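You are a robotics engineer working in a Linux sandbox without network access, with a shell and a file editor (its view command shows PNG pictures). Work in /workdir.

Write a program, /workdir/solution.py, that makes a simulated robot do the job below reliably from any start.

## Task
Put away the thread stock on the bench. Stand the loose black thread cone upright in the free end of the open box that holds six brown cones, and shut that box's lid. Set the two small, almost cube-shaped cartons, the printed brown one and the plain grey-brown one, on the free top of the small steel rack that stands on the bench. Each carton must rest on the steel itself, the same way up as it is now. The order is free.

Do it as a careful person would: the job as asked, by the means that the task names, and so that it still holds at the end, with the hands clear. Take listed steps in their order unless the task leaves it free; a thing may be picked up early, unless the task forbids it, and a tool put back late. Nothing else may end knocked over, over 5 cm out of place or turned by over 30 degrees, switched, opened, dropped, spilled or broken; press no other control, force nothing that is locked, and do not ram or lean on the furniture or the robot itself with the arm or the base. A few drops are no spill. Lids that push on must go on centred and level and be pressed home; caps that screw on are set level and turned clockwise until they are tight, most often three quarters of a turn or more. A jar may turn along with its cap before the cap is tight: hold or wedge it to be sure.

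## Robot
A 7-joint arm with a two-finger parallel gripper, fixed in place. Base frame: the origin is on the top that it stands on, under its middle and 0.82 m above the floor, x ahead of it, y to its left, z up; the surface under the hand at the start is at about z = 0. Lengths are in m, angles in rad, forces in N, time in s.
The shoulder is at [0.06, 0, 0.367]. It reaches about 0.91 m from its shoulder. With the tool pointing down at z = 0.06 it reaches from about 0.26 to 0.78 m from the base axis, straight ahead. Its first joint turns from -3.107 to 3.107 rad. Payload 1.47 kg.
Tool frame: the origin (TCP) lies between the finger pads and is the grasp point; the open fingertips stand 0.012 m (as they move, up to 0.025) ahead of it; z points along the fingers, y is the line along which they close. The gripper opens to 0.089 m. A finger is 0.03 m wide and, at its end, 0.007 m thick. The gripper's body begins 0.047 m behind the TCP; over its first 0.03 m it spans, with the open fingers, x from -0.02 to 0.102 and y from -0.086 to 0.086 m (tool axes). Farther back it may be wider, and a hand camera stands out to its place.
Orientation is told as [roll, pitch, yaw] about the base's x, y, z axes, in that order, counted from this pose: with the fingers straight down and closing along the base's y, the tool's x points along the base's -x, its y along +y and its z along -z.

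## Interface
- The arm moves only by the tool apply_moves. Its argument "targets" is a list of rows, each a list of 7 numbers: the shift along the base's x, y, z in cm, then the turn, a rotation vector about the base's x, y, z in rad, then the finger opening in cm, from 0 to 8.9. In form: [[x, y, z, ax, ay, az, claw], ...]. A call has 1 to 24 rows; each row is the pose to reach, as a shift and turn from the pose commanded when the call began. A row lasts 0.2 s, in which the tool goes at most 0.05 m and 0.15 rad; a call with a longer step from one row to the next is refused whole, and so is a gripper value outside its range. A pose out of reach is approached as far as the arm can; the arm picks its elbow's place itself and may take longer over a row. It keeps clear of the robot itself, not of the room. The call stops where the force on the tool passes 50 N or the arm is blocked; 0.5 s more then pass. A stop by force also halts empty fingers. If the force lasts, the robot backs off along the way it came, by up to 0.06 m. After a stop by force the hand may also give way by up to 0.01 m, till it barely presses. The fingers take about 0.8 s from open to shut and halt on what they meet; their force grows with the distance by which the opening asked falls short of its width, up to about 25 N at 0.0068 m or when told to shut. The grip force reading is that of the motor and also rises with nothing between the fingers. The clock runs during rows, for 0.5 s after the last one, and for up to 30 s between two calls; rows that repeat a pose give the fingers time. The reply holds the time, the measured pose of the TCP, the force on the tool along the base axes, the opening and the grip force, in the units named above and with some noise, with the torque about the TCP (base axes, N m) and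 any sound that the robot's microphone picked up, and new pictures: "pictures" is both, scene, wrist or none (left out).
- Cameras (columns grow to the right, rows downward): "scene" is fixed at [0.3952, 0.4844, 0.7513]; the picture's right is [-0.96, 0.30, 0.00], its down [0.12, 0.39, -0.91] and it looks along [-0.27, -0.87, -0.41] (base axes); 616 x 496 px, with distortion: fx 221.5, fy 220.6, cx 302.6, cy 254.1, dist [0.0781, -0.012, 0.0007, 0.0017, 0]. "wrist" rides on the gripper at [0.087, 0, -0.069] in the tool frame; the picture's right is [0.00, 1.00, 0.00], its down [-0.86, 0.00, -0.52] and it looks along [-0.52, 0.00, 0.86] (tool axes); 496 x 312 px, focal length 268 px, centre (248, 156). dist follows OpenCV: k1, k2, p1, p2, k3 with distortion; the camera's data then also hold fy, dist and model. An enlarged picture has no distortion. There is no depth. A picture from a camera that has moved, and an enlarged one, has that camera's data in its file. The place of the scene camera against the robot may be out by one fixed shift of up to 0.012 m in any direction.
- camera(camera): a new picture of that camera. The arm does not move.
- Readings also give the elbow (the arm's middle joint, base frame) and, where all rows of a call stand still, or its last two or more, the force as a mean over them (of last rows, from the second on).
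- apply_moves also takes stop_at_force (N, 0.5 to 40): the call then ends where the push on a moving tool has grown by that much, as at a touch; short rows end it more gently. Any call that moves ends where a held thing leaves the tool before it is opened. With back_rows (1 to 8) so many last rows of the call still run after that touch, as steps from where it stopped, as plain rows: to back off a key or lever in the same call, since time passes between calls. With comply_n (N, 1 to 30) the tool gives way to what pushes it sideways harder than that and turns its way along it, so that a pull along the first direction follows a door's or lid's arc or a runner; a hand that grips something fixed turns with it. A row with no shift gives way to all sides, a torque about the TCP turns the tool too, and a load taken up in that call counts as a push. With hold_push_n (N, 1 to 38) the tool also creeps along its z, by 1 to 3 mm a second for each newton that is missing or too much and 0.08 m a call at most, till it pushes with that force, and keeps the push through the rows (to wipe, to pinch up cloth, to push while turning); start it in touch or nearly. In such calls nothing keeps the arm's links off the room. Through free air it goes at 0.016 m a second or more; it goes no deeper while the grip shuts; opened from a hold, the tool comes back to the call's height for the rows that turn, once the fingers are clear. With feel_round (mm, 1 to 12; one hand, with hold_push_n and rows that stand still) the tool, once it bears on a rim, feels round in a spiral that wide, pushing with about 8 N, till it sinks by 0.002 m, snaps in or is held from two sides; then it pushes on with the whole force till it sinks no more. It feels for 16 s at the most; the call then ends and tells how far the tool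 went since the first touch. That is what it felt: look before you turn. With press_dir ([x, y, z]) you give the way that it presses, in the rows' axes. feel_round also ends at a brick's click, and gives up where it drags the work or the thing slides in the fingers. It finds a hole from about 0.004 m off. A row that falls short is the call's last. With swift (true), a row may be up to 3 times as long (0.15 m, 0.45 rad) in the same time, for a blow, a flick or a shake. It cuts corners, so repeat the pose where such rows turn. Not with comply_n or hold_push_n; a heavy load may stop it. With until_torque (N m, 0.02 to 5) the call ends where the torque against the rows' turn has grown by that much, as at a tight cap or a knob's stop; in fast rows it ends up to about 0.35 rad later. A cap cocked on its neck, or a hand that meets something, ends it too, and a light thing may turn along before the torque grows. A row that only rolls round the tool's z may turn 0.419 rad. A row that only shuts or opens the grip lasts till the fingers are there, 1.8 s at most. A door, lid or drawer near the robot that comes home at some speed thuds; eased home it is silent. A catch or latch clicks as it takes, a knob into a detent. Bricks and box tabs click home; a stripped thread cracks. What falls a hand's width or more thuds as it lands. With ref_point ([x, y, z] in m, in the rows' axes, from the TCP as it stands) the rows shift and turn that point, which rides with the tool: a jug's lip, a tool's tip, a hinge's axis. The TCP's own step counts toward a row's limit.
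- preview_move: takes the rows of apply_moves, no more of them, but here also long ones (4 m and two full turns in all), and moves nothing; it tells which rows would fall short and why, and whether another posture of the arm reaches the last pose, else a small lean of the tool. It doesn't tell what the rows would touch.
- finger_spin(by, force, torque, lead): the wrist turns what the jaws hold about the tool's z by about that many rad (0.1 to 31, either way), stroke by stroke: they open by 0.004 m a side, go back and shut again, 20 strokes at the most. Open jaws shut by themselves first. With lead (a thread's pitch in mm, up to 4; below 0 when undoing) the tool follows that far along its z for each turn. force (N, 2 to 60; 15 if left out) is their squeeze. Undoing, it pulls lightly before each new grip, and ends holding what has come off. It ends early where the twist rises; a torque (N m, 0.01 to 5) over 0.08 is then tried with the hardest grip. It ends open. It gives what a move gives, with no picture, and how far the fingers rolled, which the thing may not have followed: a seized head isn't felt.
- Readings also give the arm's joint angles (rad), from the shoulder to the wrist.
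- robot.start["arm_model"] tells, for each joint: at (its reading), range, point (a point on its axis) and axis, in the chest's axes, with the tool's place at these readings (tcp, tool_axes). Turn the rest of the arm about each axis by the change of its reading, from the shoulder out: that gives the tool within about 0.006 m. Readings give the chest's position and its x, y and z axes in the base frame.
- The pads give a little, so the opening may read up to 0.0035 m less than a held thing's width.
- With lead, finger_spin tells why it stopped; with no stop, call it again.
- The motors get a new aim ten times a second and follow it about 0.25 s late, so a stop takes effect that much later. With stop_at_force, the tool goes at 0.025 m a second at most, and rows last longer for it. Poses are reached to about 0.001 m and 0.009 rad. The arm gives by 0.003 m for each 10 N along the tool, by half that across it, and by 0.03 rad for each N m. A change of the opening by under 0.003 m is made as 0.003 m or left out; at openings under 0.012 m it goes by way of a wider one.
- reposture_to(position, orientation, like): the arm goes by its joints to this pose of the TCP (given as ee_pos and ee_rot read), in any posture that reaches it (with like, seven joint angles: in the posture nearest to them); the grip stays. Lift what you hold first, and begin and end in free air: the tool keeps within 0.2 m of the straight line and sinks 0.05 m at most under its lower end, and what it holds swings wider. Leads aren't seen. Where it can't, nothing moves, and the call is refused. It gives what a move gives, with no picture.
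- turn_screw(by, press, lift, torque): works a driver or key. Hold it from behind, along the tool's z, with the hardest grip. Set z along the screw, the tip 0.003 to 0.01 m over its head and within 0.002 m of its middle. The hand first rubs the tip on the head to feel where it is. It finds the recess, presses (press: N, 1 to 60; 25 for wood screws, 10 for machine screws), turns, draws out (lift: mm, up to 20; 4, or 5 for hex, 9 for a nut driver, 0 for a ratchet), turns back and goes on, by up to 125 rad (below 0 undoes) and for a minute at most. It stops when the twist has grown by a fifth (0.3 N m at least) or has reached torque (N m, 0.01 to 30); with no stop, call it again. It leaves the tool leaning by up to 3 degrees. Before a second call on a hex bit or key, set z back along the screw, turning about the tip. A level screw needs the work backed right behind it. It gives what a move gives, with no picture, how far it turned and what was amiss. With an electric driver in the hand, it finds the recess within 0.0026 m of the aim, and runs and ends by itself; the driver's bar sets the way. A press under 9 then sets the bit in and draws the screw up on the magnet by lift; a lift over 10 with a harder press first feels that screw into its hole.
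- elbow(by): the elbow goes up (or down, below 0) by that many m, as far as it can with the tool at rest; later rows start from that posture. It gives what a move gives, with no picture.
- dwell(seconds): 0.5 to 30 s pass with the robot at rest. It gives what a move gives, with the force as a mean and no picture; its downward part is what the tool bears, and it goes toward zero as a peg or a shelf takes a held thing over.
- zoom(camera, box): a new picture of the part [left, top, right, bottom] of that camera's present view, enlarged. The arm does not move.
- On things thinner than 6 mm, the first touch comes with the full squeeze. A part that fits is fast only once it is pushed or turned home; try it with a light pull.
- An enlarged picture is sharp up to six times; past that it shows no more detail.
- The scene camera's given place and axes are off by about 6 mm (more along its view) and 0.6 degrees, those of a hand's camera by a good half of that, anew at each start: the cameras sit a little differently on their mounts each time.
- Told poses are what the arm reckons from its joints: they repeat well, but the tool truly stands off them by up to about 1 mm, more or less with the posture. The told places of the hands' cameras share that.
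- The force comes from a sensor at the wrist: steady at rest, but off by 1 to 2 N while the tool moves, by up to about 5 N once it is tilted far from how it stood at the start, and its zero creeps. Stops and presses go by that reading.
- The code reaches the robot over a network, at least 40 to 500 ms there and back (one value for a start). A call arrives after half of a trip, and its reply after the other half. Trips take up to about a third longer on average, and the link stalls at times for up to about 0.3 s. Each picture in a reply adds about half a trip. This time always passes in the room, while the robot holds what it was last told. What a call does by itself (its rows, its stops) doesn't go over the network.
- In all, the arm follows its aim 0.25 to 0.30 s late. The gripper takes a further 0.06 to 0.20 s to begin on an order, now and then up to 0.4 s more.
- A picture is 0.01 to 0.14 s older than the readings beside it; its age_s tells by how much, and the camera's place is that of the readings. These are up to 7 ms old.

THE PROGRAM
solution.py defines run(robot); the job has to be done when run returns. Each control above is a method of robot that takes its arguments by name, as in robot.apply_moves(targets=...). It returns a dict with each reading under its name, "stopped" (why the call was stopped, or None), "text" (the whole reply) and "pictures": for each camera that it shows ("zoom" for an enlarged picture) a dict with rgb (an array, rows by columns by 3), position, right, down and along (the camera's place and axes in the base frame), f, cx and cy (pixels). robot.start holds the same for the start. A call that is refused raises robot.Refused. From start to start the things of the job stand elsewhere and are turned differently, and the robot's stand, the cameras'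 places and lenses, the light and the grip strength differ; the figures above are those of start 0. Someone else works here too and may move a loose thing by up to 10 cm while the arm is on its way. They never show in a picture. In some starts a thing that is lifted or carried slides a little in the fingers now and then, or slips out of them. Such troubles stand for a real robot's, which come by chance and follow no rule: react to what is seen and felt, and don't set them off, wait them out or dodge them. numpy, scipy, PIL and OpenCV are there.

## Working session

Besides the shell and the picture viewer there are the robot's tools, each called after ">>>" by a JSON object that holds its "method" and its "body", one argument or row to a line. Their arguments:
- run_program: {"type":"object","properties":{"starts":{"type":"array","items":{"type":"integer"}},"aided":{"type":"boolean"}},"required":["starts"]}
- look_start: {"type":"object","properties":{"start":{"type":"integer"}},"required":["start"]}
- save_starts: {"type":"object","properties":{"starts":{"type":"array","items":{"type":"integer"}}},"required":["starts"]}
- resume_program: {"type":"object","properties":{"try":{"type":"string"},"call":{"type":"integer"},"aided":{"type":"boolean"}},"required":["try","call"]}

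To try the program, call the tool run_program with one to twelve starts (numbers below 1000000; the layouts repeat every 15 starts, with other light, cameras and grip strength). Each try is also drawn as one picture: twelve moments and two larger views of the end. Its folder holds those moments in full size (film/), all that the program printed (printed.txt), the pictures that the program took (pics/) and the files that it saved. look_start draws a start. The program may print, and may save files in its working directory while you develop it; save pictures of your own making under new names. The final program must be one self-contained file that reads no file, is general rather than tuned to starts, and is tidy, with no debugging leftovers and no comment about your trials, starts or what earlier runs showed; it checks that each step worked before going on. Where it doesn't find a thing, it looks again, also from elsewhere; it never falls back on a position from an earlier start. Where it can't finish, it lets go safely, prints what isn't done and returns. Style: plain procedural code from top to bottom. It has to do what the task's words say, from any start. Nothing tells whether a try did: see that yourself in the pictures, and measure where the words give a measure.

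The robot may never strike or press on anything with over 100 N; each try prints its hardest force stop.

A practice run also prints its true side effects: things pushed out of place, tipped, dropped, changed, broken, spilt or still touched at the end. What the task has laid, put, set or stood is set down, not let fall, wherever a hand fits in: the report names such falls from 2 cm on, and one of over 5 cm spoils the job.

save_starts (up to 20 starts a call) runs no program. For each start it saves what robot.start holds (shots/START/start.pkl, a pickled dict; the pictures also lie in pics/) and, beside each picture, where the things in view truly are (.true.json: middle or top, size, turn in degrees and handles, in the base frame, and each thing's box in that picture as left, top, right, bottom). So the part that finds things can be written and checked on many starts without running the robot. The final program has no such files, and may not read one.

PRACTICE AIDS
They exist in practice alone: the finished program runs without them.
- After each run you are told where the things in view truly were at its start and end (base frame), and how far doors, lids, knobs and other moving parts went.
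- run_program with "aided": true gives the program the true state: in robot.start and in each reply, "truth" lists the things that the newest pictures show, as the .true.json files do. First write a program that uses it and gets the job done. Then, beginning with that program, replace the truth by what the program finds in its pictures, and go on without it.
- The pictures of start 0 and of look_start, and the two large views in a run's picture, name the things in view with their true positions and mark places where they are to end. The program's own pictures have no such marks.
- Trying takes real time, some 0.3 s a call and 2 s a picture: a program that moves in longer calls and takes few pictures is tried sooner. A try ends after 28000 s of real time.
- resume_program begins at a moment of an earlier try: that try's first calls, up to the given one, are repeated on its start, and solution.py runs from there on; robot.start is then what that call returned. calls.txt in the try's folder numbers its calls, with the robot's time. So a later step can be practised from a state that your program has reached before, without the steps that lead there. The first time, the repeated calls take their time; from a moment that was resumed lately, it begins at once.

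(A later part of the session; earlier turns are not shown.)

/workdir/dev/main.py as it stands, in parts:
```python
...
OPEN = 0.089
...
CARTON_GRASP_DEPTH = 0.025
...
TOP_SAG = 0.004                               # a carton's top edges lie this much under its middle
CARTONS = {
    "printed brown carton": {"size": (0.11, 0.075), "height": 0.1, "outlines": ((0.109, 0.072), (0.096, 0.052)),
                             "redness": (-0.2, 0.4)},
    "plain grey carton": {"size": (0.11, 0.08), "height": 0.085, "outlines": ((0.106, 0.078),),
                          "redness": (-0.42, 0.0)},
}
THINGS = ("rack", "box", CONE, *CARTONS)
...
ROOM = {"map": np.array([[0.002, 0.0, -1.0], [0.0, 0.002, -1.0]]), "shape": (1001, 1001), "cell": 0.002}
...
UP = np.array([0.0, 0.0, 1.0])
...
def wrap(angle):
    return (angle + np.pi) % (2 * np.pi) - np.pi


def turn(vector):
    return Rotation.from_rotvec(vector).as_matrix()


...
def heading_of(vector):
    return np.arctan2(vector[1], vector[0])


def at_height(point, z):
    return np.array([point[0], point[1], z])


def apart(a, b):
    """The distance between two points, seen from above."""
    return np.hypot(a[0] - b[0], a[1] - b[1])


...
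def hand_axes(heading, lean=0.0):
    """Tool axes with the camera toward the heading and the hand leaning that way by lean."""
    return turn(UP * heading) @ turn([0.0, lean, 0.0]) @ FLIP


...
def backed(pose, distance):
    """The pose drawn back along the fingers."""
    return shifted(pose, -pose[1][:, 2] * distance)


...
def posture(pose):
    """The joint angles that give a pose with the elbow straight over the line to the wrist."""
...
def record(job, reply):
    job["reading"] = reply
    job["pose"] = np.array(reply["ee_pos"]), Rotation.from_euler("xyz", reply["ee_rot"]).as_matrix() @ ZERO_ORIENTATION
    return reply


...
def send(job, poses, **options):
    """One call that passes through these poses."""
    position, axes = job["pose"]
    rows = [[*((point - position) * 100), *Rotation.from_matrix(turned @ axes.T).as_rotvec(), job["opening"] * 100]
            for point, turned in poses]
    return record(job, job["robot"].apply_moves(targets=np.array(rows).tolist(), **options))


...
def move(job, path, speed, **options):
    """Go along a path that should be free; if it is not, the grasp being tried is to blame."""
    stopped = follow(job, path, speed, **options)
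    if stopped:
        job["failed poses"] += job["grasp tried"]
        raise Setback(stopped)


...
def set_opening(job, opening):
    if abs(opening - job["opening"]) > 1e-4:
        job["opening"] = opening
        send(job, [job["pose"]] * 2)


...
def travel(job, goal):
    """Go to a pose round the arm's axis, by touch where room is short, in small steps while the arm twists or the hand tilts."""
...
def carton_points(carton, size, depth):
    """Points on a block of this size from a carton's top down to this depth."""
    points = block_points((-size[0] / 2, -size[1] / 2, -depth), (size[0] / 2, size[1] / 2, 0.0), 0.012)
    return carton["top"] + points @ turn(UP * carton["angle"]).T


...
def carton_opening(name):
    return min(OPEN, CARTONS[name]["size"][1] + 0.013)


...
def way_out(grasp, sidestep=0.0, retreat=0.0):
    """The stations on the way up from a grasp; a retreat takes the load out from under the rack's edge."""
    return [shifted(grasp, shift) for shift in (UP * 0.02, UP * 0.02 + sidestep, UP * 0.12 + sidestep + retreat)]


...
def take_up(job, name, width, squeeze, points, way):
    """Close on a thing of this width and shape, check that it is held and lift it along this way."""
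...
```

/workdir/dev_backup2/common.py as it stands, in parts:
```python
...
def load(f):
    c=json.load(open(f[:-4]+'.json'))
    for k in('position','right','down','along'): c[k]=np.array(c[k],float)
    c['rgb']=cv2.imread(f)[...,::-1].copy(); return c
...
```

```bash
cd /workdir; nproc; free -g | head -2; cat > dev/d22.py <<'E'
import glob,re,ast
import numpy as np
for d in sorted(glob.glob('runs/01[89]*')+glob.glob('runs/02[2-9]*')+glob.glob('runs/0[3-9]*')):
    try: L=open(d+'/log.txt').read().split('\n')
    except Exception: continue
    for i,l in enumerate(L):
        m=re.match(r'(printed|plain).* is not between',l)
        if m:
            k=max(j for j in range(i) if L[j].startswith('  ['))
            g=max(j for j in range(i) if L[j].startswith('> confirm_outline'))
            t0=float(re.search(r't=(\S+)',[x for x in L[g:] if x.startswith('  [')][1])[1])
            p=re.search(r't=(\S+) pos=(\[.*?\]) rot=(\[.*?\])',L[k]); rot=ast.literal_eval(p[3])
            nm='Sitarvik' if m[1]=='printed' else 'grey'
            nxt=[x for x in L[k:k+45] if 'TRUTH '+nm in x]
            print(d[5:],m[1][:5],'dt %.1f'%(float(p[1])-t0),np.round(ast.literal_eval(p[2]),2),'tilt %.2f'%np.hypot(*rot[:2]),'->',nxt[0].split('box')[1] if nxt else '')
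E
python3 dev/d22.py
```

```text
2
               total        used        free      shared  buff/cache   available
Mem:               3           0           3           0           0           3
018_start19 print dt 8.4 [0.33 0.4  0.42] tilt 0.01 ->  ([0.18, 0.408, 0.038], -85.0, 90, None)
018_start20 print dt 5.7 [ 0.22 -0.22  0.31] tilt 0.01 ->  ([0.203, -0.246, 0.05], 133.0, 0, None)
018_start20 plain dt 2.2 [ 0.08 -0.26  0.15] tilt 0.00 ->  ([0.081, -0.259, 0.043], 93.0, 0, None)
018_start26 print dt 9.9 [ 0.17 -0.28  0.42] tilt 0.00 ->  ([0.166, -0.28, 0.05], 160.0, 0, None)
018_start26 plain dt 7.8 [ 0.04 -0.22  0.5 ] tilt 0.11 ->  ([0.118, -0.212, 0.044], 79.0, 2, None)
019_start41 plain dt 1.8 [ 0.04 -0.22  0.14] tilt 0.00 ->  ([0.039, -0.222, 0.043], 88.0, 0, None)
019_start42 print dt 8.3 [ 0.16 -0.22  0.52] tilt 0.01 ->  ([0.16, -0.221, 0.05], 90.0, 0, None)
019_start46 print dt 5.5 [ 0.2  -0.23  0.3 ] tilt 0.01 ->  ([0.2, -0.237, 0.05], 5.0, 0, None)
023_start55 plain dt 9.3 [ 0.1  -0.38  0.39] tilt 0.08 ->  ([0.124, -0.396, 0.313], 1.0, 0, None)
023_start55 plain dt 0.0 [ 0.13 -0.39  0.33] tilt 0.01 ->  ([0.124, -0.393, 0.313], 1.0, 0, None)
023_start55 plain dt 0.0 [ 0.13 -0.39  0.33] tilt 0.00 ->  ([0.124, -0.39, 0.313], 1.0, 0, None)
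023_start55 plain dt 0.0 [ 0.13 -0.38  0.33] tilt 0.00 ->  ([0.124, -0.386, 0.313], 2.0, 0, None)
023_start55 plain dt 0.0 [ 0.12 -0.39  0.33] tilt 0.00 ->  ([0.124, -0.388, 0.313], 2.0, 0, None)
023_start55 plain dt 0.0 [ 0.12 -0.38  0.33] tilt 0.00 ->  ([0.124, -0.384, 0.313], 2.0, 0, None)
023_start55 plain dt 0.0 [ 0.12 -0.38  0.33] tilt 0.00 ->  ([0.123, -0.38, 0.313], 2.0, 0, None)
023_start55 plain dt 0.0 [ 0.12 -0.38  0.33] tilt 0.01 ->  ([0.123, -0.382, 0.313], 2.0, 0, None)
023_start58 plain dt 2.2 [ 0.09 -0.22  0.16] tilt 0.00 ->  ([0.091, -0.223, 0.043], 92.0, 0, None)
023_start58 plain dt 8.8 [ 0.09 -0.22  0.28] tilt 0.01 ->  ([0.091, -0.222, 0.043], 87.0, 0, None)
023_start60 plain dt 10.3 [ 0.04 -0.22  0.31] tilt 0.01 ->  ([0.037, -0.219, 0.043], 90.0, 0, None)
025_start60 print dt 13.0 [ 0.16 -0.22  0.41] tilt 0.00 ->  ([0.162, -0.219, 0.05], 41.0, 0, None)
025_start60 plain dt 2.7 [ 0.04 -0.22  0.16] tilt 0.01 ->  ([0.04, -0.226, 0.043], 84.0, 0, None)
025_start60 plain dt 2.7 [ 0.04 -0.22  0.17] tilt 0.01 ->  ([0.039, -0.221, 0.043], 85.0, 0, None)
026_start68 print dt 5.5 [ 0.22 -0.21  0.36] tilt 0.16 ->  ([0.202, -0.2, 0.05], 163.0, 0, None)
026_start71 plain dt 1.9 [ 0.04 -0.22  0.14] tilt 0.01 ->  ([0.041, -0.221, 0.162], 89.0, 0, None)
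026_start72 print dt 14.9 [ 0.07 -0.53  0.39] tilt 0.00 ->  ([0.074, -0.53, 0.32], 92.0, 0, None)
026_start72 print dt 2.5 [ 0.07 -0.53  0.46] tilt 0.00 ->  ([0.074, -0.523, 0.32], 94.0, 0, None)
026_start72 print dt 4.9 [ 0.08 -0.52  0.48] tilt 0.00 ->  ([0.074, -0.522, 0.32], 94.0, 0, None)
026_start72 print dt 11.6 [ 0.07 -0.52  0.47] tilt 0.01 ->  ([0.086, -0.569, 0.308], -86.0, 90, None)
026_start73 plain dt 6.3 [ 0.09 -0.22  0.22] tilt 0.05 ->  ([0.085, -0.194, 0.043], 97.0, 0, None)
026_start73 plain dt 2.1 [ 0.08 -0.19  0.16] tilt 0.10 ->  ([0.084, -0.194, 0.162], 97.0, 0, None)
```

```bash
cd /workdir; python3 - <<'E'
import re
L=open('/workdir/runs/026_start72/log.txt').read().split('\n')
for l in L[381:410]:
    print(re.sub(r' J=\[.*?\]','',l)[:220])
E
grep -n -B6 -A2 "is not between" runs/018_start19/log.txt | sed -E 's/ J=\[[^]]*\]//' | cut -c1-200 | tail -22
```

```text
> plan_carton (1.0s) ('printed brown carton', np.float64(0.0165), '[ 0.0744 -0.5231  0.345 ] head=-176 lean=-0.00', array([-0.,  0., -0.]), array([-0.,  0., -0.]))
  [243] t=576.1 pos=[0.0007, -0.4797, 0.5916] rot=[-0.084, 0.436, -0.258] F=[0.0, 0.4, -0.2] w=0.0876 g=0.1  
> route (0.4s) (np.float64(0.592), [0.03, 0.02, 0.02])
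  [244] t=578.6 pos=[0.0739, -0.5227, 0.4947] rot=[0.002, -0.003, 0.071] F=[-0.1, 0.3, 0.5] w=0.0876 g=0.1  
  [245] t=579.4 pos=[0.0737, -0.5226, 0.4952] rot=[0.002, -0.003, 0.071] F=[-0.2, 0.3, 0.2] w=0.0876 g=0.1  
> confirm_outline (1.0s) ({'score': 0.7233279943466187, 'top': array([ 0.0743, -0.5226,  0.366 ]), 'angle': np.float64(0.07453292519943525)}, array([-0.    ,  0.0005,  0.    ]))
  [246] t=584.8 pos=[0.0742, -0.5234, 0.4198] rot=[0.002, -0.003, 0.071] F=[-0.1, 0.4, 0.4] w=0.0876 g=0.0  
  [247] t=585.6 pos=[0.0742, -0.5235, 0.42] rot=[0.002, -0.003, 0.071] F=[-0.1, 0.3, 0.4] w=0.0876 g=0.1  
> confirm_outline (0.9s) ({'score': 0.7532542943954468, 'top': array([ 0.0748, -0.5226,  0.366 ]), 'angle': np.float64(0.07052603405912337)}, array([0.0005, 0.    , 0.    ]))
  [248] t=591.0 pos=[0.0746, -0.522, 0.3449] rot=[-0.004, 0.007, 0.072] F=[0.0, 0.1, 0.2] w=0.0876 g=0.1  
  [249] t=592.5 pos=[0.0746, -0.5219, 0.3453] rot=[-0.005, 0.007, 0.072] F=[0.1, 1.1, 1.3] w=0.0741 g=12.1  
  [250] t=595.2 pos=[0.0756, -0.5226, 0.4641] rot=[-0.004, 0.007, 0.072] F=[-0.3, 0.2, -2.4] w=0.0741 g=11.7  
      TRUTH Sitarvik thread box ([0.074, -0.523, 0.439], 94.0, 0, None)
> route (0.4s) (np.float64(0.464), [0.02, -0.01, 0.02])
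printed brown carton: there is no clear way
  [251] t=601.1 pos=[0.0751, -0.5222, 0.5624] rot=[-0.004, 0.007, 0.072] F=[-0.5, 0.3, -2.5] w=0.0741 g=11.1  
      TRUTH Sitarvik thread box ([0.074, -0.522, 0.537], 94.0, 0, None)
  [252] t=602.0 pos=[0.0762, -0.5228, 0.5642] rot=[-0.004, 0.007, 0.072] F=[-0.3, 0.3, -2.3] w=0.0741 g=11.8  
      TRUTH Sitarvik thread box ([0.075, -0.523, 0.539], 94.0, 0, None)
> route (0.4s) (np.float64(0.564), [0.02, 0.02, 0.02])
  [253] t=604.1 pos=[0.074, -0.522, 0.4651] rot=[-0.002, 0.007, 0.072] F=[-0.1, 0.1, 0.1] w=0.0696 g=0.0 thud stopped in row 6: the held thing left the tool; the commanded pose is now the measured one
      TRUTH Sitarvik thread box ([0.086, -0.569, 0.308], -86.0, 90, None)
printed brown carton: the printed brown carton is not between the fingers
  [254] t=609.2 pos=[0.0737, -0.5221, 0.5633] rot=[-0.004, 0.007, 0.072] F=[-0.6, 0.1, 0.0] w=0.0696 g=0.1  
  [255] t=610.1 pos=[0.0739, -0.522, 0.5658] rot=[-0.004, 0.007, 0.072] F=[-0.3, 0.1, -0.1] w=0.0696 g=0.0  
> plan_carton (1.1s) ('plain grey carton', np.float64(0.0098), '[ 0.0059 -0.2051  0.06  ] head=-48 lean=0.10', array([-0.,  0., -0.]), array([-0.,  0., -0.]))
  [256] t=612.7 pos=[0.074, -0.5218, 0.5658] rot=[-0.004, 0.007, 0.072] F=[-0.2, 0.3, 0.1] w=0.0885 g=0.0  
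> route (0.4s) (np.float64(0.566), [0.02, 0.014, 0.02])
  [257] t=618.4 pos=[0.0161, -0.2156, 0.309] rot=[-0.134, -0.201, 2.32] F=[0.0, 0.1, 0.0] w=0.0885 g=0.1  
158-> route (0.5s) (np.float64(0.415), [0.014, 0.02, 0.02])
159-  [100] t=253.6 pos=[0.2205, 0.4075, 0.4145] rot=[0.0, -0.009, -1.573] F=[0.1, -0.1, -2.4] w=0.0736 g=12.3  
160-      TRUTH Sitarvik thread box ([0.22, 0.409, 0.389], 180.0, 1, None)
161-  [101] t=255.4 pos=[0.333, 0.4028, 0.4152] rot=[-0.004, -0.004, -1.571] F=[0.2, 0.2, 0.1] w=0.0703 g=0.1 thud stopped in row 6: the held thing left the tool; the commanded pose is now the measure
162-      TRUTH Sitarvik thread box ([0.18, 0.408, 0.038], -85.0, 90, None)
163-      TRUTH grey thread box ([0.2, 0.268, 0.043], 163.0, 0, None)
164:printed brown carton: the printed brown carton is not between the fingers
165-  [102] t=260.5 pos=[0.3325, 0.4025, 0.5132] rot=[-0.002, -0.004, -1.571] F=[-0.2, -0.1, -0.2] w=0.0703 g=0.0  
166-  [103] t=261.5 pos=[0.3336, 0.4029, 0.5155] rot=[-0.002, -0.004, -1.573] F=[-0.3, 0.1, 0.1] w=0.0703 g=0.0  
```

View /workdir/runs/026_start72/film.png

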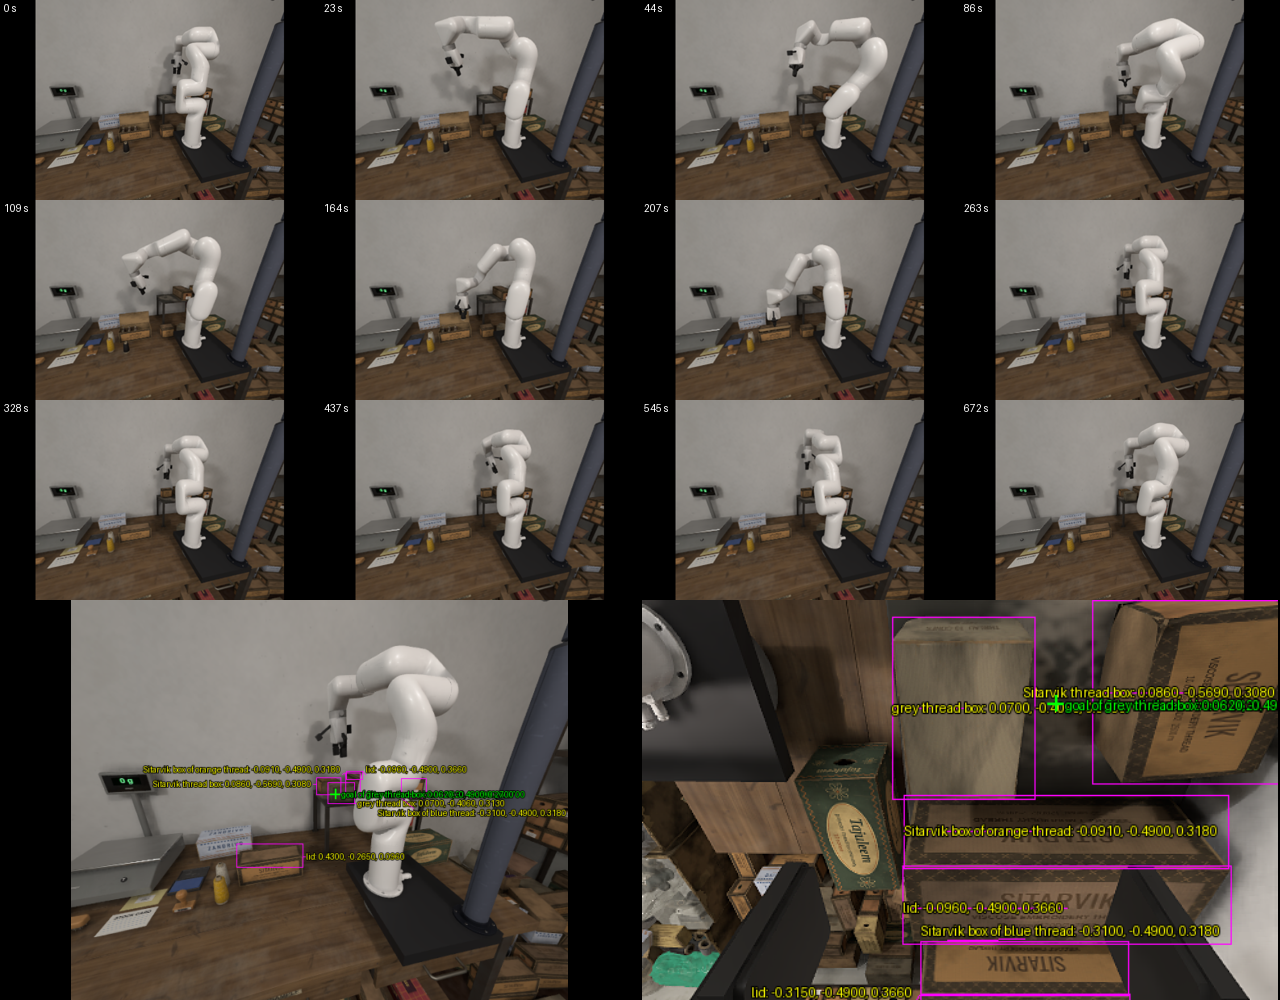

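```bash
cd /workdir; cat > dev/droptest.py <<'E'


def run(robot):
    scene = dict.fromkeys(THINGS) | {"other cones": [], "bare spots": [], "clutter": np.zeros(ROOM["shape"], np.float32)}
    job = {"robot": robot, "scene": scene, "opening": OPEN, "mount": np.zeros(6), "held": None,
           "surveys": 0, "last seen": {}, "way back": [], "grasp tried": [], "failed poses": []}
    record(job, robot.start)
    rng = np.random.default_rng(int(abs(robot.start["ee_pos"][0] * 1e4 + robot.start["pictures"]["wrist"]["rgb"].sum())))
    def truth(name):
        r = send(job, [job["pose"]], pictures="both")
        t = [t for t in r["truth"] if t["name"] == {"p": "Sitarvik thread box", "g": "grey thread box"}[name[0] if name[1] == "r" else "g"]]
        return t[0] if t else None
    travel(job, (np.array([0.15, -0.28, 0.55]), hand_axes(0.0)))
    out = []
    for name, spot in zip(CARTONS, (np.array([0.42, 0.02, 0]), np.array([0.36, 0.22, 0]))):
        kind = CARTONS[name]
        for k in range(14):
            if k == 0:
                travel(job, (np.array([0.15, -0.28, 0.55]), hand_axes(0.0)))
            t = truth(name)
            if t is None or t["tilt"] > 10: break
            ang = np.radians(t["yaw"]) + (np.pi / 2 if t["size"][0] < t["size"][1] else 0)
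            top = at_height(t["centre"], kind["height"] - TOP_SAG)
            carton = {"top": top, "angle": ang}
            grasp = min(((top + UP * (TOP_SAG - CARTON_GRASP_DEPTH), hand_axes(a)) for a in (ang, ang + np.pi)),
                        key=lambda g: abs(posture(g)[6]) + 3 * (k == 0) * (g[1][1, 0] < -0.7 and top[1] < -0.2 and False))
            try:
                set_opening(job, carton_opening(name))
                travel(job, backed(grasp, 0.35 if k == 0 else 0.15))
                move(job, [grasp], 0.1)
                take_up(job, name, kind["size"][1], 0.005, carton_points(carton, kind["size"], kind["height"]), way_out(job["pose"]))
                tilt, z, about = rng.choice([0.0, 0.15, 0.3, 0.42]), rng.choice([0.32, 0.42]), rng.choice([0, 0, 1])
                h = min((0.3, 0.3 - np.pi), key=lambda a: abs(wrap(a - heading_of(grasp[1][:, 0]))))
                axes = hand_axes(h); axes = turn(axes[:, about] * tilt * rng.choice([-1, 1])) @ axes
                travel(job, (at_height(spot, z), axes))
            except Setback as e:
                out.append(f"({str(e)[-20:]})"); job["held"] = None
                move(job, [(at_height(job["pose"][0], 0.4), job["pose"][1])], 0.2); continue
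            job["held"] = None
            set_opening(job, kind["size"][1] + 0.003)
            send(job, [job["pose"]] * 4)
            t = truth(name)
            out.append(f"{name[:2]},{tilt},{z},{'LC'[about]},{t and t['tilt']},{t and apart(t['centre'], spot):.2f}")
    print(" ".join(out))
E
cat dev/main.py dev/droptest.py > solution.py; python3 - <<'E'
import json
for t in json.load(open('/workdir/start0/pics/000_scene.true.json')) if False else []: pass
E
grep -h "TRUTH Sit" runs/026_start74/log.txt | head -1; ls shots 2>/dev/null | head -3; python3 - <<'E'
import json,glob
f=glob.glob('/workdir/shots/*/pics/*.true.json')
for g in f[:6]:
    d=json.load(open(g)); d=d if isinstance(d,list) else d.get('things',d)
    for t in d:
        if 'thread box' in t['name']: print(g[14:22],t)
E
```

```text
      TRUTH Sitarvik thread box ([0.228, -0.214, 0.05], -98.0, 0, None)
0
1
10
/3/pics/ {'name': 'Sitarvik thread box', 'centre': [0.22, 0.41, 0.05], 'size': [0.075, 0.11, 0.1], 'yaw': 180.0, 'tilt': 0, 'foot_top_z': [0.0, 0.1], 'box': [274, 16, 342, 63]}
/3/pics/ {'name': 'grey thread box', 'centre': [0.205, 0.272, 0.043], 'size': [0.11, 0.08, 0.085], 'yaw': 149.0, 'tilt': 0, 'foot_top_z': [0.0, 0.085], 'box': [203, 0, 268, 69]}
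/3/pics/ {'name': 'Sitarvik thread box', 'centre': [0.22, 0.41, 0.05], 'size': [0.075, 0.11, 0.1], 'yaw': 180.0, 'tilt': 0, 'foot_top_z': [0.0, 0.1], 'box': [294, 287, 317, 327]}
/3/pics/ {'name': 'grey thread box', 'centre': [0.205, 0.272, 0.043], 'size': [0.11, 0.08, 0.085], 'yaw': 149.0, 'tilt': 0, 'foot_top_z': [0.0, 0.085], 'box': [294, 256, 328, 291]}
/8/pics/ {'name': 'Sitarvik thread box', 'centre': [0.219, -0.211, 0.05], 'size': [0.075, 0.11, 0.1], 'yaw': 171.0, 'tilt': 0, 'foot_top_z': [0.0, 0.1], 'box': [291, 1, 365, 54]}
/8/pics/ {'name': 'grey thread box', 'centre': [0.056, -0.222, 0.043], 'size': [0.11, 0.08, 0.085], 'yaw': 139.0, 'tilt': 0, 'foot_top_z': [0.0, 0.085]}
/8/pics/ {'name': 'Sitarvik thread box', 'centre': [0.219, -0.211, 0.05], 'size': [0.075, 0.11, 0.1], 'yaw': 171.0, 'tilt': 0, 'foot_top_z': [0.0, 0.1], 'box': [246, 305, 273, 349]}
/8/pics/ {'name': 'grey thread box', 'centre': [0.056, -0.222, 0.043], 'size': [0.11, 0.08, 0.085], 'yaw': 139.0, 'tilt': 0, 'foot_top_z': [0.0, 0.085], 'box': [282, 299, 313, 328]}
/5/pics/ {'name': 'Sitarvik thread box', 'centre': [0.225, -0.217, 0.05], 'size': [0.075, 0.11, 0.1], 'yaw': 127.0, 'tilt': 0, 'foot_top_z': [0.0, 0.1]}
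/5/pics/ {'name': 'grey thread box', 'centre': [0.04, -0.22, 0.043], 'size': [0.11, 0.08, 0.085], 'yaw': 90.0, 'tilt': 0, 'foot_top_z': [0.0, 0.085]}
/5/pics/ {'name': 'Sitarvik thread box', 'centre': [0.225, -0.217, 0.05], 'size': [0.075, 0.11, 0.1], 'yaw': 127.0, 'tilt': 0, 'foot_top_z': [0.0, 0.1], 'box': [222, 308, 261, 355]}
/5/pics/ {'name': 'grey thread box', 'centre': [0.04, -0.22, 0.043], 'size': [0.11, 0.08, 0.085], 'yaw': 90.0, 'tilt': 0, 'foot_top_z': [0.0, 0.085], 'box': [273, 298, 300, 322]}
```

>>> {"method": "run_program", "body": {
  "starts": [5,14,20,29,35,44],
  "aided": true
}}

```text
start 5: the program crashed; ended at 125 s after 69 calls; force stops 2, the hardest at 55 N; side effects: heap box u1 tipped; heap box u1 was dropped, not set down; Sitarvik thread box was let fall 32 cm into its place; picture: runs/027_start5/film.png
truly, at the start (base frame, m): thread cone middle [0.55, -0.12, 0.042], turned 90.0 degrees; lid middle [0.48, -0.337, 0.154], turned to 105.0 degrees (shut 0.0, open 130.0); Sitarvik thread box middle [0.225, -0.217, 0.05], turned 127.0 degrees; bench rack shelf top [0.112, -0.49, 0.27], turned 90.0 degrees; grey thread box middle [0.04, -0.22, 0.043], turned 90.0 degrees
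truly, at the end (base frame, m): thread cone middle [0.55, -0.12, 0.042], turned 90.0 degrees; lid middle [0.48, -0.337, 0.154], turned to 105.0 degrees (shut 0.0, open 130.0); Sitarvik thread box middle [0.288, 0.07, 0.055], turned -25.0 degrees; bench rack shelf top [0.112, -0.49, 0.27], turned 90.0 degrees; grey thread box middle [0.039, -0.242, 0.043], turned 90.0 degrees; Sitarvik box of orange thread middle [-0.041, -0.49, 0.318], turned -180.0 degrees; lid middle [-0.046, -0.49, 0.366], turned to -0.0 degrees (shut 0.0, open 130.0); thread cone middle [-0.101, -0.19, 0.057], turned 130.0 degrees; lid middle [-0.2, -0.215, 0.116], turned to -0.0 degrees (shut 0.0, open 130.0); Tajuleem box of red thread middle [-0.2, -0.22, 0.057], turned 93.0 degrees; Sitarvik box of blue thread middle [-0.26, -0.49, 0.318], turned -180.0 degrees; lid middle [-0.265, -0.49, 0.366], turned to -0.0 degrees (shut 0.0, open 130.0)
truly, parts that move: lid turns from 0 (shut) to 130 (open) degrees: 105 at the start, 105 to 105 on the way, 105 at the end; lid turns from 0 (shut) to 130 (open) degrees: 105 at the start, 105 to 105 on the way, 105 at the end; lid turns from 0 (shut) to 130 (open) degrees: -0 at the start, -0 to -0 on the way, -0 at the end; sample drawer slides from 0 (shut) to 320 (open) mm: 0 at the start, 0 to 0 on the way, 0 at the end; stationery drawer slides from 0 (shut) to 320 (open) mm: 0 at the start, 0 to 0 on the way, 0 at the end; lid turns from 0 (shut) to 130 (open) degrees: -0 at the start, -0 to -0 on the way, -0 at the end; lid turns from 0 (shut) to 130 (open) degrees: -0 at the start, -0 to -0 on the way, -0 at the end; lid turns from 0 (shut) to 130 (open) degrees: -0 at the start, -0 to -0 on the way, -0 at the end
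Traceback (most recent call last):
  File "solution.py", line 1435, in run
    travel(job, (at_height(spot, z), axes))
    ~~~~~~^^^^^^^^^^^^^^^^^^^^^^^^^^^^^^^^^
  File "solution.py", line 845, in travel
    move(job, leg[:count], 0.13 if job["held"] else 0.2)
    ~~~~^^^^^^^^^^^^^^^^^^^^^^^^^^^^^^^^^^^^^^^^^^^^^^^^
  File "solution.py", line 758, in move
    raise Setback(stopped)
<run_path>.Setback: stopped in row 4: the force on the tool passed its limit at 50 N (the readings are from after the stop); the commanded pose is now the measured one

During handling of the above exception, another exception occurred:

Traceback (most recent call last):
  File "solution.py", line 1438, in run
    move(job, [(at_height(job["pose"][0], 0.4), job["pose"][1])], 0.2); continue
    ~~~~^^^^^^^^^^^^^^^^^^^^^^^^^^^^^^^^^^^^^^^^^^^^^^^^^^^^^^^^^^^^^^
  File "solution.py", line 758, in move
    raise Setback(stopped)
<run_path>.Setback: stopped in row 5: the held thing left the tool; the commanded pose is now the measured one

start 14: the program ran to its end; ended at 178 s after 90 calls; force stops 14, the hardest at 50 N; side effects: heap box u1 tipped; heap box u2 was dropped, not set down; grey thread box was let fall 34 cm into its place; picture: runs/027_start14/film.png
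truly, at the start (base frame, m): thread cone middle [0.55, -0.12, 0.042], turned 90.0 degrees; rack box 4 top [0.48, -0.27, 0.003], turned 90.0 degrees; lid middle [0.48, -0.337, 0.154], turned to 105.0 degrees (shut 0.0, open 130.0); Sitarvik thread box middle [0.228, -0.214, 0.05], turned -98.0 degrees; bench rack shelf top [0.112, -0.49, 0.27], turned 90.0 degrees; grey thread box middle [0.04, -0.22, 0.043], turned 90.0 degrees
truly, at the end (base frame, m): thread cone middle [0.55, -0.12, 0.042], turned 90.0 degrees; lid middle [0.48, -0.337, 0.154], turned to 105.0 degrees (shut 0.0, open 130.0); Sitarvik thread box middle [0.422, -0.15, 0.038], turned 78.0 degrees; bench rack shelf top [0.112, -0.49, 0.27], turned 90.0 degrees; grey thread box middle [0.05, -0.244, 0.043], turned 92.0 degrees; lid middle [-0.046, -0.49, 0.366], turned to -0.0 degrees (shut 0.0, open 130.0); Sitarvik box of orange thread middle [-0.041, -0.49, 0.318], turned 180.0 degrees; lid middle [-0.2, -0.215, 0.116], turned to -0.0 degrees (shut 0.0, open 130.0); lid middle [-0.265, -0.49, 0.366], turned to -0.0 degrees (shut 0.0, open 130.0); Sitarvik box of blue thread middle [-0.26, -0.49, 0.318], turned -180.0 degrees; Tajuleem box of red thread middle [-0.2, -0.22, 0.057], turned 93.0 degrees
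truly, parts that move: lid turns from 0 (shut) to 130 (open) degrees: 105 at the start, 105 to 105 on the way, 105 at the end; lid turns from 0 (shut) to 130 (open) degrees: 105 at the start, 105 to 105 on the way, 105 at the end; lid turns from 0 (shut) to 130 (open) degrees: -0 at the start, -0 to -0 on the way, -0 at the end; sample drawer slides from 0 (shut) to 320 (open) mm: 0 at the start, 0 to 0 on the way, 0 at the end; stationery drawer slides from 0 (shut) to 320 (open) mm: 0 at the start, 0 to 0 on the way, 0 at the end; lid turns from 0 (shut) to 130 (open) degrees: -0 at the start, -0 to -0 on the way, -0 at the end; lid turns from 0 (shut) to 130 (open) degrees: -0 at the start, -0 to -0 on the way, -0 at the end; lid turns from 0 (shut) to 130 (open) degrees: -0 at the start, -0 to -0 on the way, -0 at the end
( between the fingers) ( between the fingers) (now the measured one) (now the measured one) (now the measured one) (now the measured one) (now the measured one) (now the measured one) (now the measured one) (now the measured one) (now the measured one) (now the measured one) (now the measured one) (now the measured one) (now the measured one) (now the measured one)

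start 20: the program ran to its end; ended at 108 s after 47 calls; force stops 3, the hardest at 50 N; side effects: heap box u2 tipped; heap box u1 tipped; heap box u1 was dropped, not set down; heap box u2 was dropped, not set down; Sitarvik thread box was let fall 26 cm into its place; grey thread box was let fall 34 cm into its place; picture: runs/027_start20/film.png
truly, at the start (base frame, m): thread cone middle [0.55, -0.12, 0.042], turned 90.0 degrees; rack box 4 top [0.48, -0.27, 0.003], turned 90.0 degrees; lid middle [0.48, -0.337, 0.154], turned to 105.0 degrees (shut 0.0, open 130.0); Sitarvik thread box middle [0.225, -0.217, 0.05], turned 127.0 degrees; bench rack shelf top [0.112, -0.49, 0.27], turned 90.0 degrees; grey thread box middle [0.04, -0.22, 0.043], turned 90.0 degrees; lid middle [-0.046, -0.49, 0.366], turned to -0.0 degrees (shut 0.0, open 130.0); Sitarvik box of orange thread middle [-0.041, -0.49, 0.318], turned -180.0 degrees
truly, at the end (base frame, m): thread cone middle [0.55, -0.12, 0.042], turned 90.0 degrees; lid middle [0.48, -0.337, 0.154], turned to 105.0 degrees (shut 0.0, open 130.0); Sitarvik thread box middle [0.396, 0.13, 0.038], turned -87.0 degrees; bench rack shelf top [0.112, -0.49, 0.27], turned 90.0 degrees; grey thread box middle [0.15, -0.232, 0.04], turned 90.0 degrees; lid middle [-0.046, -0.49, 0.366], turned to -0.0 degrees (shut 0.0, open 130.0); Sitarvik box of orange thread middle [-0.041, -0.49, 0.318], turned -180.0 degrees; lid middle [-0.2, -0.215, 0.116], turned to -0.0 degrees (shut 0.0, open 130.0); lid middle [-0.265, -0.49, 0.366], turned to -0.0 degrees (shut 0.0, open 130.0); Sitarvik box of blue thread middle [-0.26, -0.49, 0.318], turned -180.0 degrees; Tajuleem box of red thread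 middle [-0.2, -0.22, 0.057], turned 93.0 degrees
truly, parts that move: lid turns from 0 (shut) to 130 (open) degrees: 105 at the start, 105 to 105 on the way, 105 at the end; lid turns from 0 (shut) to 130 (open) degrees: -0 at the start, -0 to -0 on the way, -0 at the end; sample drawer slides from 0 (shut) to 320 (open) mm: 0 at the start, 0 to 0 on the way, 0 at the end; stationery drawer slides from 0 (shut) to 320 (open) mm: 0 at the start, 0 to 0 on the way, 0 at the end; lid turns from 0 (shut) to 130 (open) degrees: -0 at the start, -0 to -0 on the way, -0 at the end; lid turns from 0 (shut) to 130 (open) degrees: 105 at the start, 105 to 105 on the way, 105 at the end; lid turns from 0 (shut) to 130 (open) degrees: -0 at the start, -0 to -0 on the way, -0 at the end
(now the measured one) pr,0.0,0.32,L,90,0.11 (now the measured one) (now the measured one)

start 29: the program ran to its end; ended at 209 s after 105 calls; force stops 14, the hardest at 87 N; side effects: heap box u1 tipped; heap box u2 was dropped, not set down; heap box u1 was dropped, not set down; Sitarvik thread box was let fall 33 cm into its place; grey thread box was let fall 34 cm into its place; picture: runs/027_start29/film.png
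truly, at the start (base frame, m): thread cone middle [0.55, -0.12, 0.042], turned 90.0 degrees; rack box 4 top [0.48, -0.27, 0.003], turned 90.0 degrees; lid middle [0.48, -0.337, 0.154], turned to 105.0 degrees (shut 0.0, open 130.0); Sitarvik thread box middle [0.228, -0.214, 0.05], turned -98.0 degrees; bench rack shelf top [0.112, -0.49, 0.27], turned 90.0 degrees; grey thread box middle [0.04, -0.22, 0.043], turned 90.0 degrees
truly, at the end (base frame, m): thread cone middle [0.55, -0.12, 0.042], turned 90.0 degrees; lid middle [0.48, -0.337, 0.154], turned to 105.0 degrees (shut 0.0, open 130.0); Sitarvik thread box middle [0.259, -0.03, 0.055], turned -71.0 degrees; bench rack shelf top [0.112, -0.49, 0.27], turned 90.0 degrees; grey thread box middle [0.031, -0.248, 0.043], turned 82.0 degrees; thread cone middle [-0.064, -0.39, 0.318], turned -143.0 degrees; lid middle [-0.046, -0.49, 0.366], turned to -0.0 degrees (shut 0.0, open 130.0); Sitarvik box of orange thread middle [-0.041, -0.49, 0.318], turned 180.0 degrees; lid middle [-0.2, -0.215, 0.116], turned to -0.0 degrees (shut 0.0, open 130.0); lid middle [-0.265, -0.49, 0.366], turned to -0.0 degrees (shut 0.0, open 130.0); Sitarvik box of blue thread middle [-0.26, -0.49, 0.318], turned -180.0 degrees; lid middle [-0.239, -0.492, 0.195], turned to -0.0 degrees (shut 0.0, open 130.0); Tajuleem box of red thread middle [-0.2, -0.22, 0.057], turned 93.0 degrees; Mirtavel box of maroon thread middle [-0.234, -0.492, 0.147], turned 179.0 degrees
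truly, parts that move: lid turns from 0 (shut) to 130 (open) degrees: 105 at the start, 105 to 105 on the way, 105 at the end; lid turns from 0 (shut) to 130 (open) degrees: 105 at the start, 105 to 105 on the way, 105 at the end; lid turns from 0 (shut) to 130 (open) degrees: -0 at the start, -0 to -0 on the way, -0 at the end; sample drawer slides from 0 (shut) to 320 (open) mm: 0 at the start, 0 to 0 on the way, 0 at the end; stationery drawer slides from 0 (shut) to 320 (open) mm: 0 at the start, 0 to 0 on the way, 0 at the end; lid turns from 0 (shut) to 130 (open) degrees: -0 at the start, -0 to -0 on the way, -0 at the end; lid turns from 0 (shut) to 130 (open) degrees: -0 at the start, -0 to -0 on the way, -0 at the end; lid turns from 0 (shut) to 130 (open) degrees: -0 at the start, -0 to -0 on the way, -0 at the end
( between the fingers) pr,0.15,0.32,L,0,0.12 pr,0.42,0.42,C,90,0.17 (now the measured one) (now the measured one) (now the measured one) (now the measured one) (now the measured one) (now the measured one) (now the measured one) (now the measured one) (now the measured one) (now the measured one) (now the measured one) (now the measured one) (now the measured one) (now the measured one)

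start 35: the program ran to its end; ended at 263 s after 125 calls; force stops 14, the hardest at 75 N; side effects: rack box cone tipped; heap box u1 tipped; heap box u2 was dropped, not set down; heap box u1 was dropped, not set down; Sitarvik thread box was let fall 24 cm into its place; grey thread box was let fall 34 cm into its place; picture: runs/027_start35/film.png
truly, at the start (base frame, m): thread cone middle [0.55, -0.12, 0.042], turned 90.0 degrees; rack box 4 top [0.48, -0.27, 0.003], turned 90.0 degrees; lid middle [0.48, -0.337, 0.154], turned to 105.0 degrees (shut 0.0, open 130.0); Sitarvik thread box middle [0.225, -0.217, 0.05], turned 127.0 degrees; bench rack shelf top [0.112, -0.49, 0.27], turned 90.0 degrees; grey thread box middle [0.04, -0.22, 0.043], turned 90.0 degrees; lid middle [-0.046, -0.49, 0.366], turned to -0.0 degrees (shut 0.0, open 130.0); Sitarvik box of orange thread middle [-0.041, -0.49, 0.318], turned -180.0 degrees
truly, at the end (base frame, m): thread cone middle [0.584, -0.172, 0.019], turned 18.0 degrees; rack box 4 top [0.48, -0.27, 0.003], turned 90.0 degrees; lid middle [0.48, -0.337, 0.154], turned to 104.9 degrees (shut 0.0, open 130.0); Sitarvik thread box middle [0.528, -0.074, 0.038], turned -78.0 degrees; bench rack shelf top [0.112, -0.49, 0.27], turned 90.0 degrees; grey thread box middle [0.055, -0.265, 0.043], turned 85.0 degrees; lid middle [-0.046, -0.49, 0.366], turned to -0.0 degrees (shut 0.0, open 130.0); Sitarvik box of orange thread middle [-0.041, -0.49, 0.318], turned -180.0 degrees; lid middle [-0.265, -0.49, 0.366], turned to -0.0 degrees (shut 0.0, open 130.0); lid middle [-0.2, -0.215, 0.116], turned to -0.0 degrees (shut 0.0, open 130.0); Sitarvik box of blue thread middle [-0.26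, -0.49, 0.318], turned -180.0 degrees; Tajuleem box of red thread middle [-0.2, -0.22, 0.057], turned 93.0 degrees
truly, parts that move: lid turns from 0 (shut) to 130 (open) degrees: 105 at the start, 104.9 to 105 on the way, 104.9 at the end; lid turns from 0 (shut) to 130 (open) degrees: -0 at the start, -0 to -0 on the way, -0 at the end; lid turns from 0 (shut) to 130 (open) degrees: 105 at the start, 104.9 to 105 on the way, 104.9 at the end; sample drawer slides from 0 (shut) to 320 (open) mm: 0 at the start, 0 to 0 on the way, 0 at the end; stationery drawer slides from 0 (shut) to 320 (open) mm: 0 at the start, 0 to 0 on the way, 0 at the end; lid turns from 0 (shut) to 130 (open) degrees: -0 at the start, -0 to -0 on the way, -0 at the end; lid turns from 0 (shut) to 130 (open) degrees: -0 at the start, -0 to -0 on the way, -0 at the end; lid turns from 0 (shut) to 130 (open) degrees: -0 at the start, -0 to -0 on the way, -0 at the end
pr,0.3,0.32,C,0,0.07 pr,0.3,0.42,L,0,0.07 pr,0.15,0.32,C,0,0.03 pr,0.42,0.32,C,90,0.14 (now the measured one) (now the measured one) (now the measured one) (now the measured one) (now the measured one) (now the measured one) (now the measured one) (now the measured one) (now the measured one) (now the measured one) (now the measured one) (now the measured one) (now the measured one) (now the measured one)

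start 44: the program ran to its end; ended at 153 s after 81 calls; force stops 14, the hardest at 82 N; side effects: heap box u1 tipped; heap box u1 was dropped, not set down; heap box u2 was dropped, not set down; Sitarvik thread box was let fall 36 cm into its place; grey thread box was let fall 34 cm into its place; picture: runs/027_start44/film.png
truly, at the start (base frame, m): thread cone middle [0.55, -0.12, 0.042], turned 90.0 degrees; rack box 4 top [0.48, -0.27, 0.003], turned 90.0 degrees; lid middle [0.48, -0.337, 0.154], turned to 105.0 degrees (shut 0.0, open 130.0); Sitarvik thread box middle [0.228, -0.214, 0.05], turned -98.0 degrees; bench rack shelf top [0.112, -0.49, 0.27], turned 90.0 degrees; grey thread box middle [0.04, -0.22, 0.043], turned 90.0 degrees
truly, at the end (base frame, m): thread cone middle [0.55, -0.12, 0.042], turned 90.0 degrees; rack box 4 top [0.48, -0.27, 0.003], turned 90.0 degrees; lid middle [0.48, -0.337, 0.154], turned to 105.0 degrees (shut 0.0, open 130.0); Sitarvik thread box middle [0.364, -0.12, 0.038], turned 130.0 degrees; bench rack shelf top [0.112, -0.49, 0.27], turned 90.0 degrees; grey thread box middle [-0.034, -0.299, 0.043], turned 60.0 degrees; lid middle [-0.07, -0.486, 0.366], turned to -0.0 degrees (shut 0.0, open 130.0); Sitarvik box of orange thread middle [-0.065, -0.486, 0.318], turned 176.0 degrees; lid middle [-0.21, -0.215, 0.116], turned to -0.0 degrees (shut 0.0, open 130.0); Tajuleem box of red thread middle [-0.21, -0.22, 0.057], turned 92.0 degrees; Sitarvik box of green thread middle [-0.235, -0.49, 0.048], turned -180.0 degrees
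truly, parts that move: lid turns from 0 (shut) to 130 (open) degrees: 105 at the start, 105 to 105 on the way, 105 at the end; lid turns from 0 (shut) to 130 (open) degrees: 105 at the start, 105 to 105 on the way, 105 at the end; lid turns from 0 (shut) to 130 (open) degrees: -0 at the start, -0 to -0 on the way, -0 at the end; sample drawer slides from 0 (shut) to 320 (open) mm: 0 at the start, 0 to 0 on the way, 0 at the end; stationery drawer slides from 0 (shut) to 320 (open) mm: 0 at the start, 0 to 0 on the way, 0 at the end; lid turns from 0 (shut) to 130 (open) degrees: -0 at the start, -0 to -0 on the way, -0 at the end; lid turns from 0 (shut) to 130 (open) degrees: -0 at the start, -0 to -0 on the way, -0 at the end; lid turns from 0 (shut) to 130 (open) degrees: -0 at the start, -0 to -0 on the way, -0 at the end
pr,0.15,0.42,L,90,0.15 (now the measured one) (now the measured one) (now the measured one) (now the measured one) (now the measured one) (now the measured one) (now the measured one) (now the measured one) (now the measured one) (now the measured one) (now the measured one) (now the measured one) (now the measured one) (now the measured one)
```

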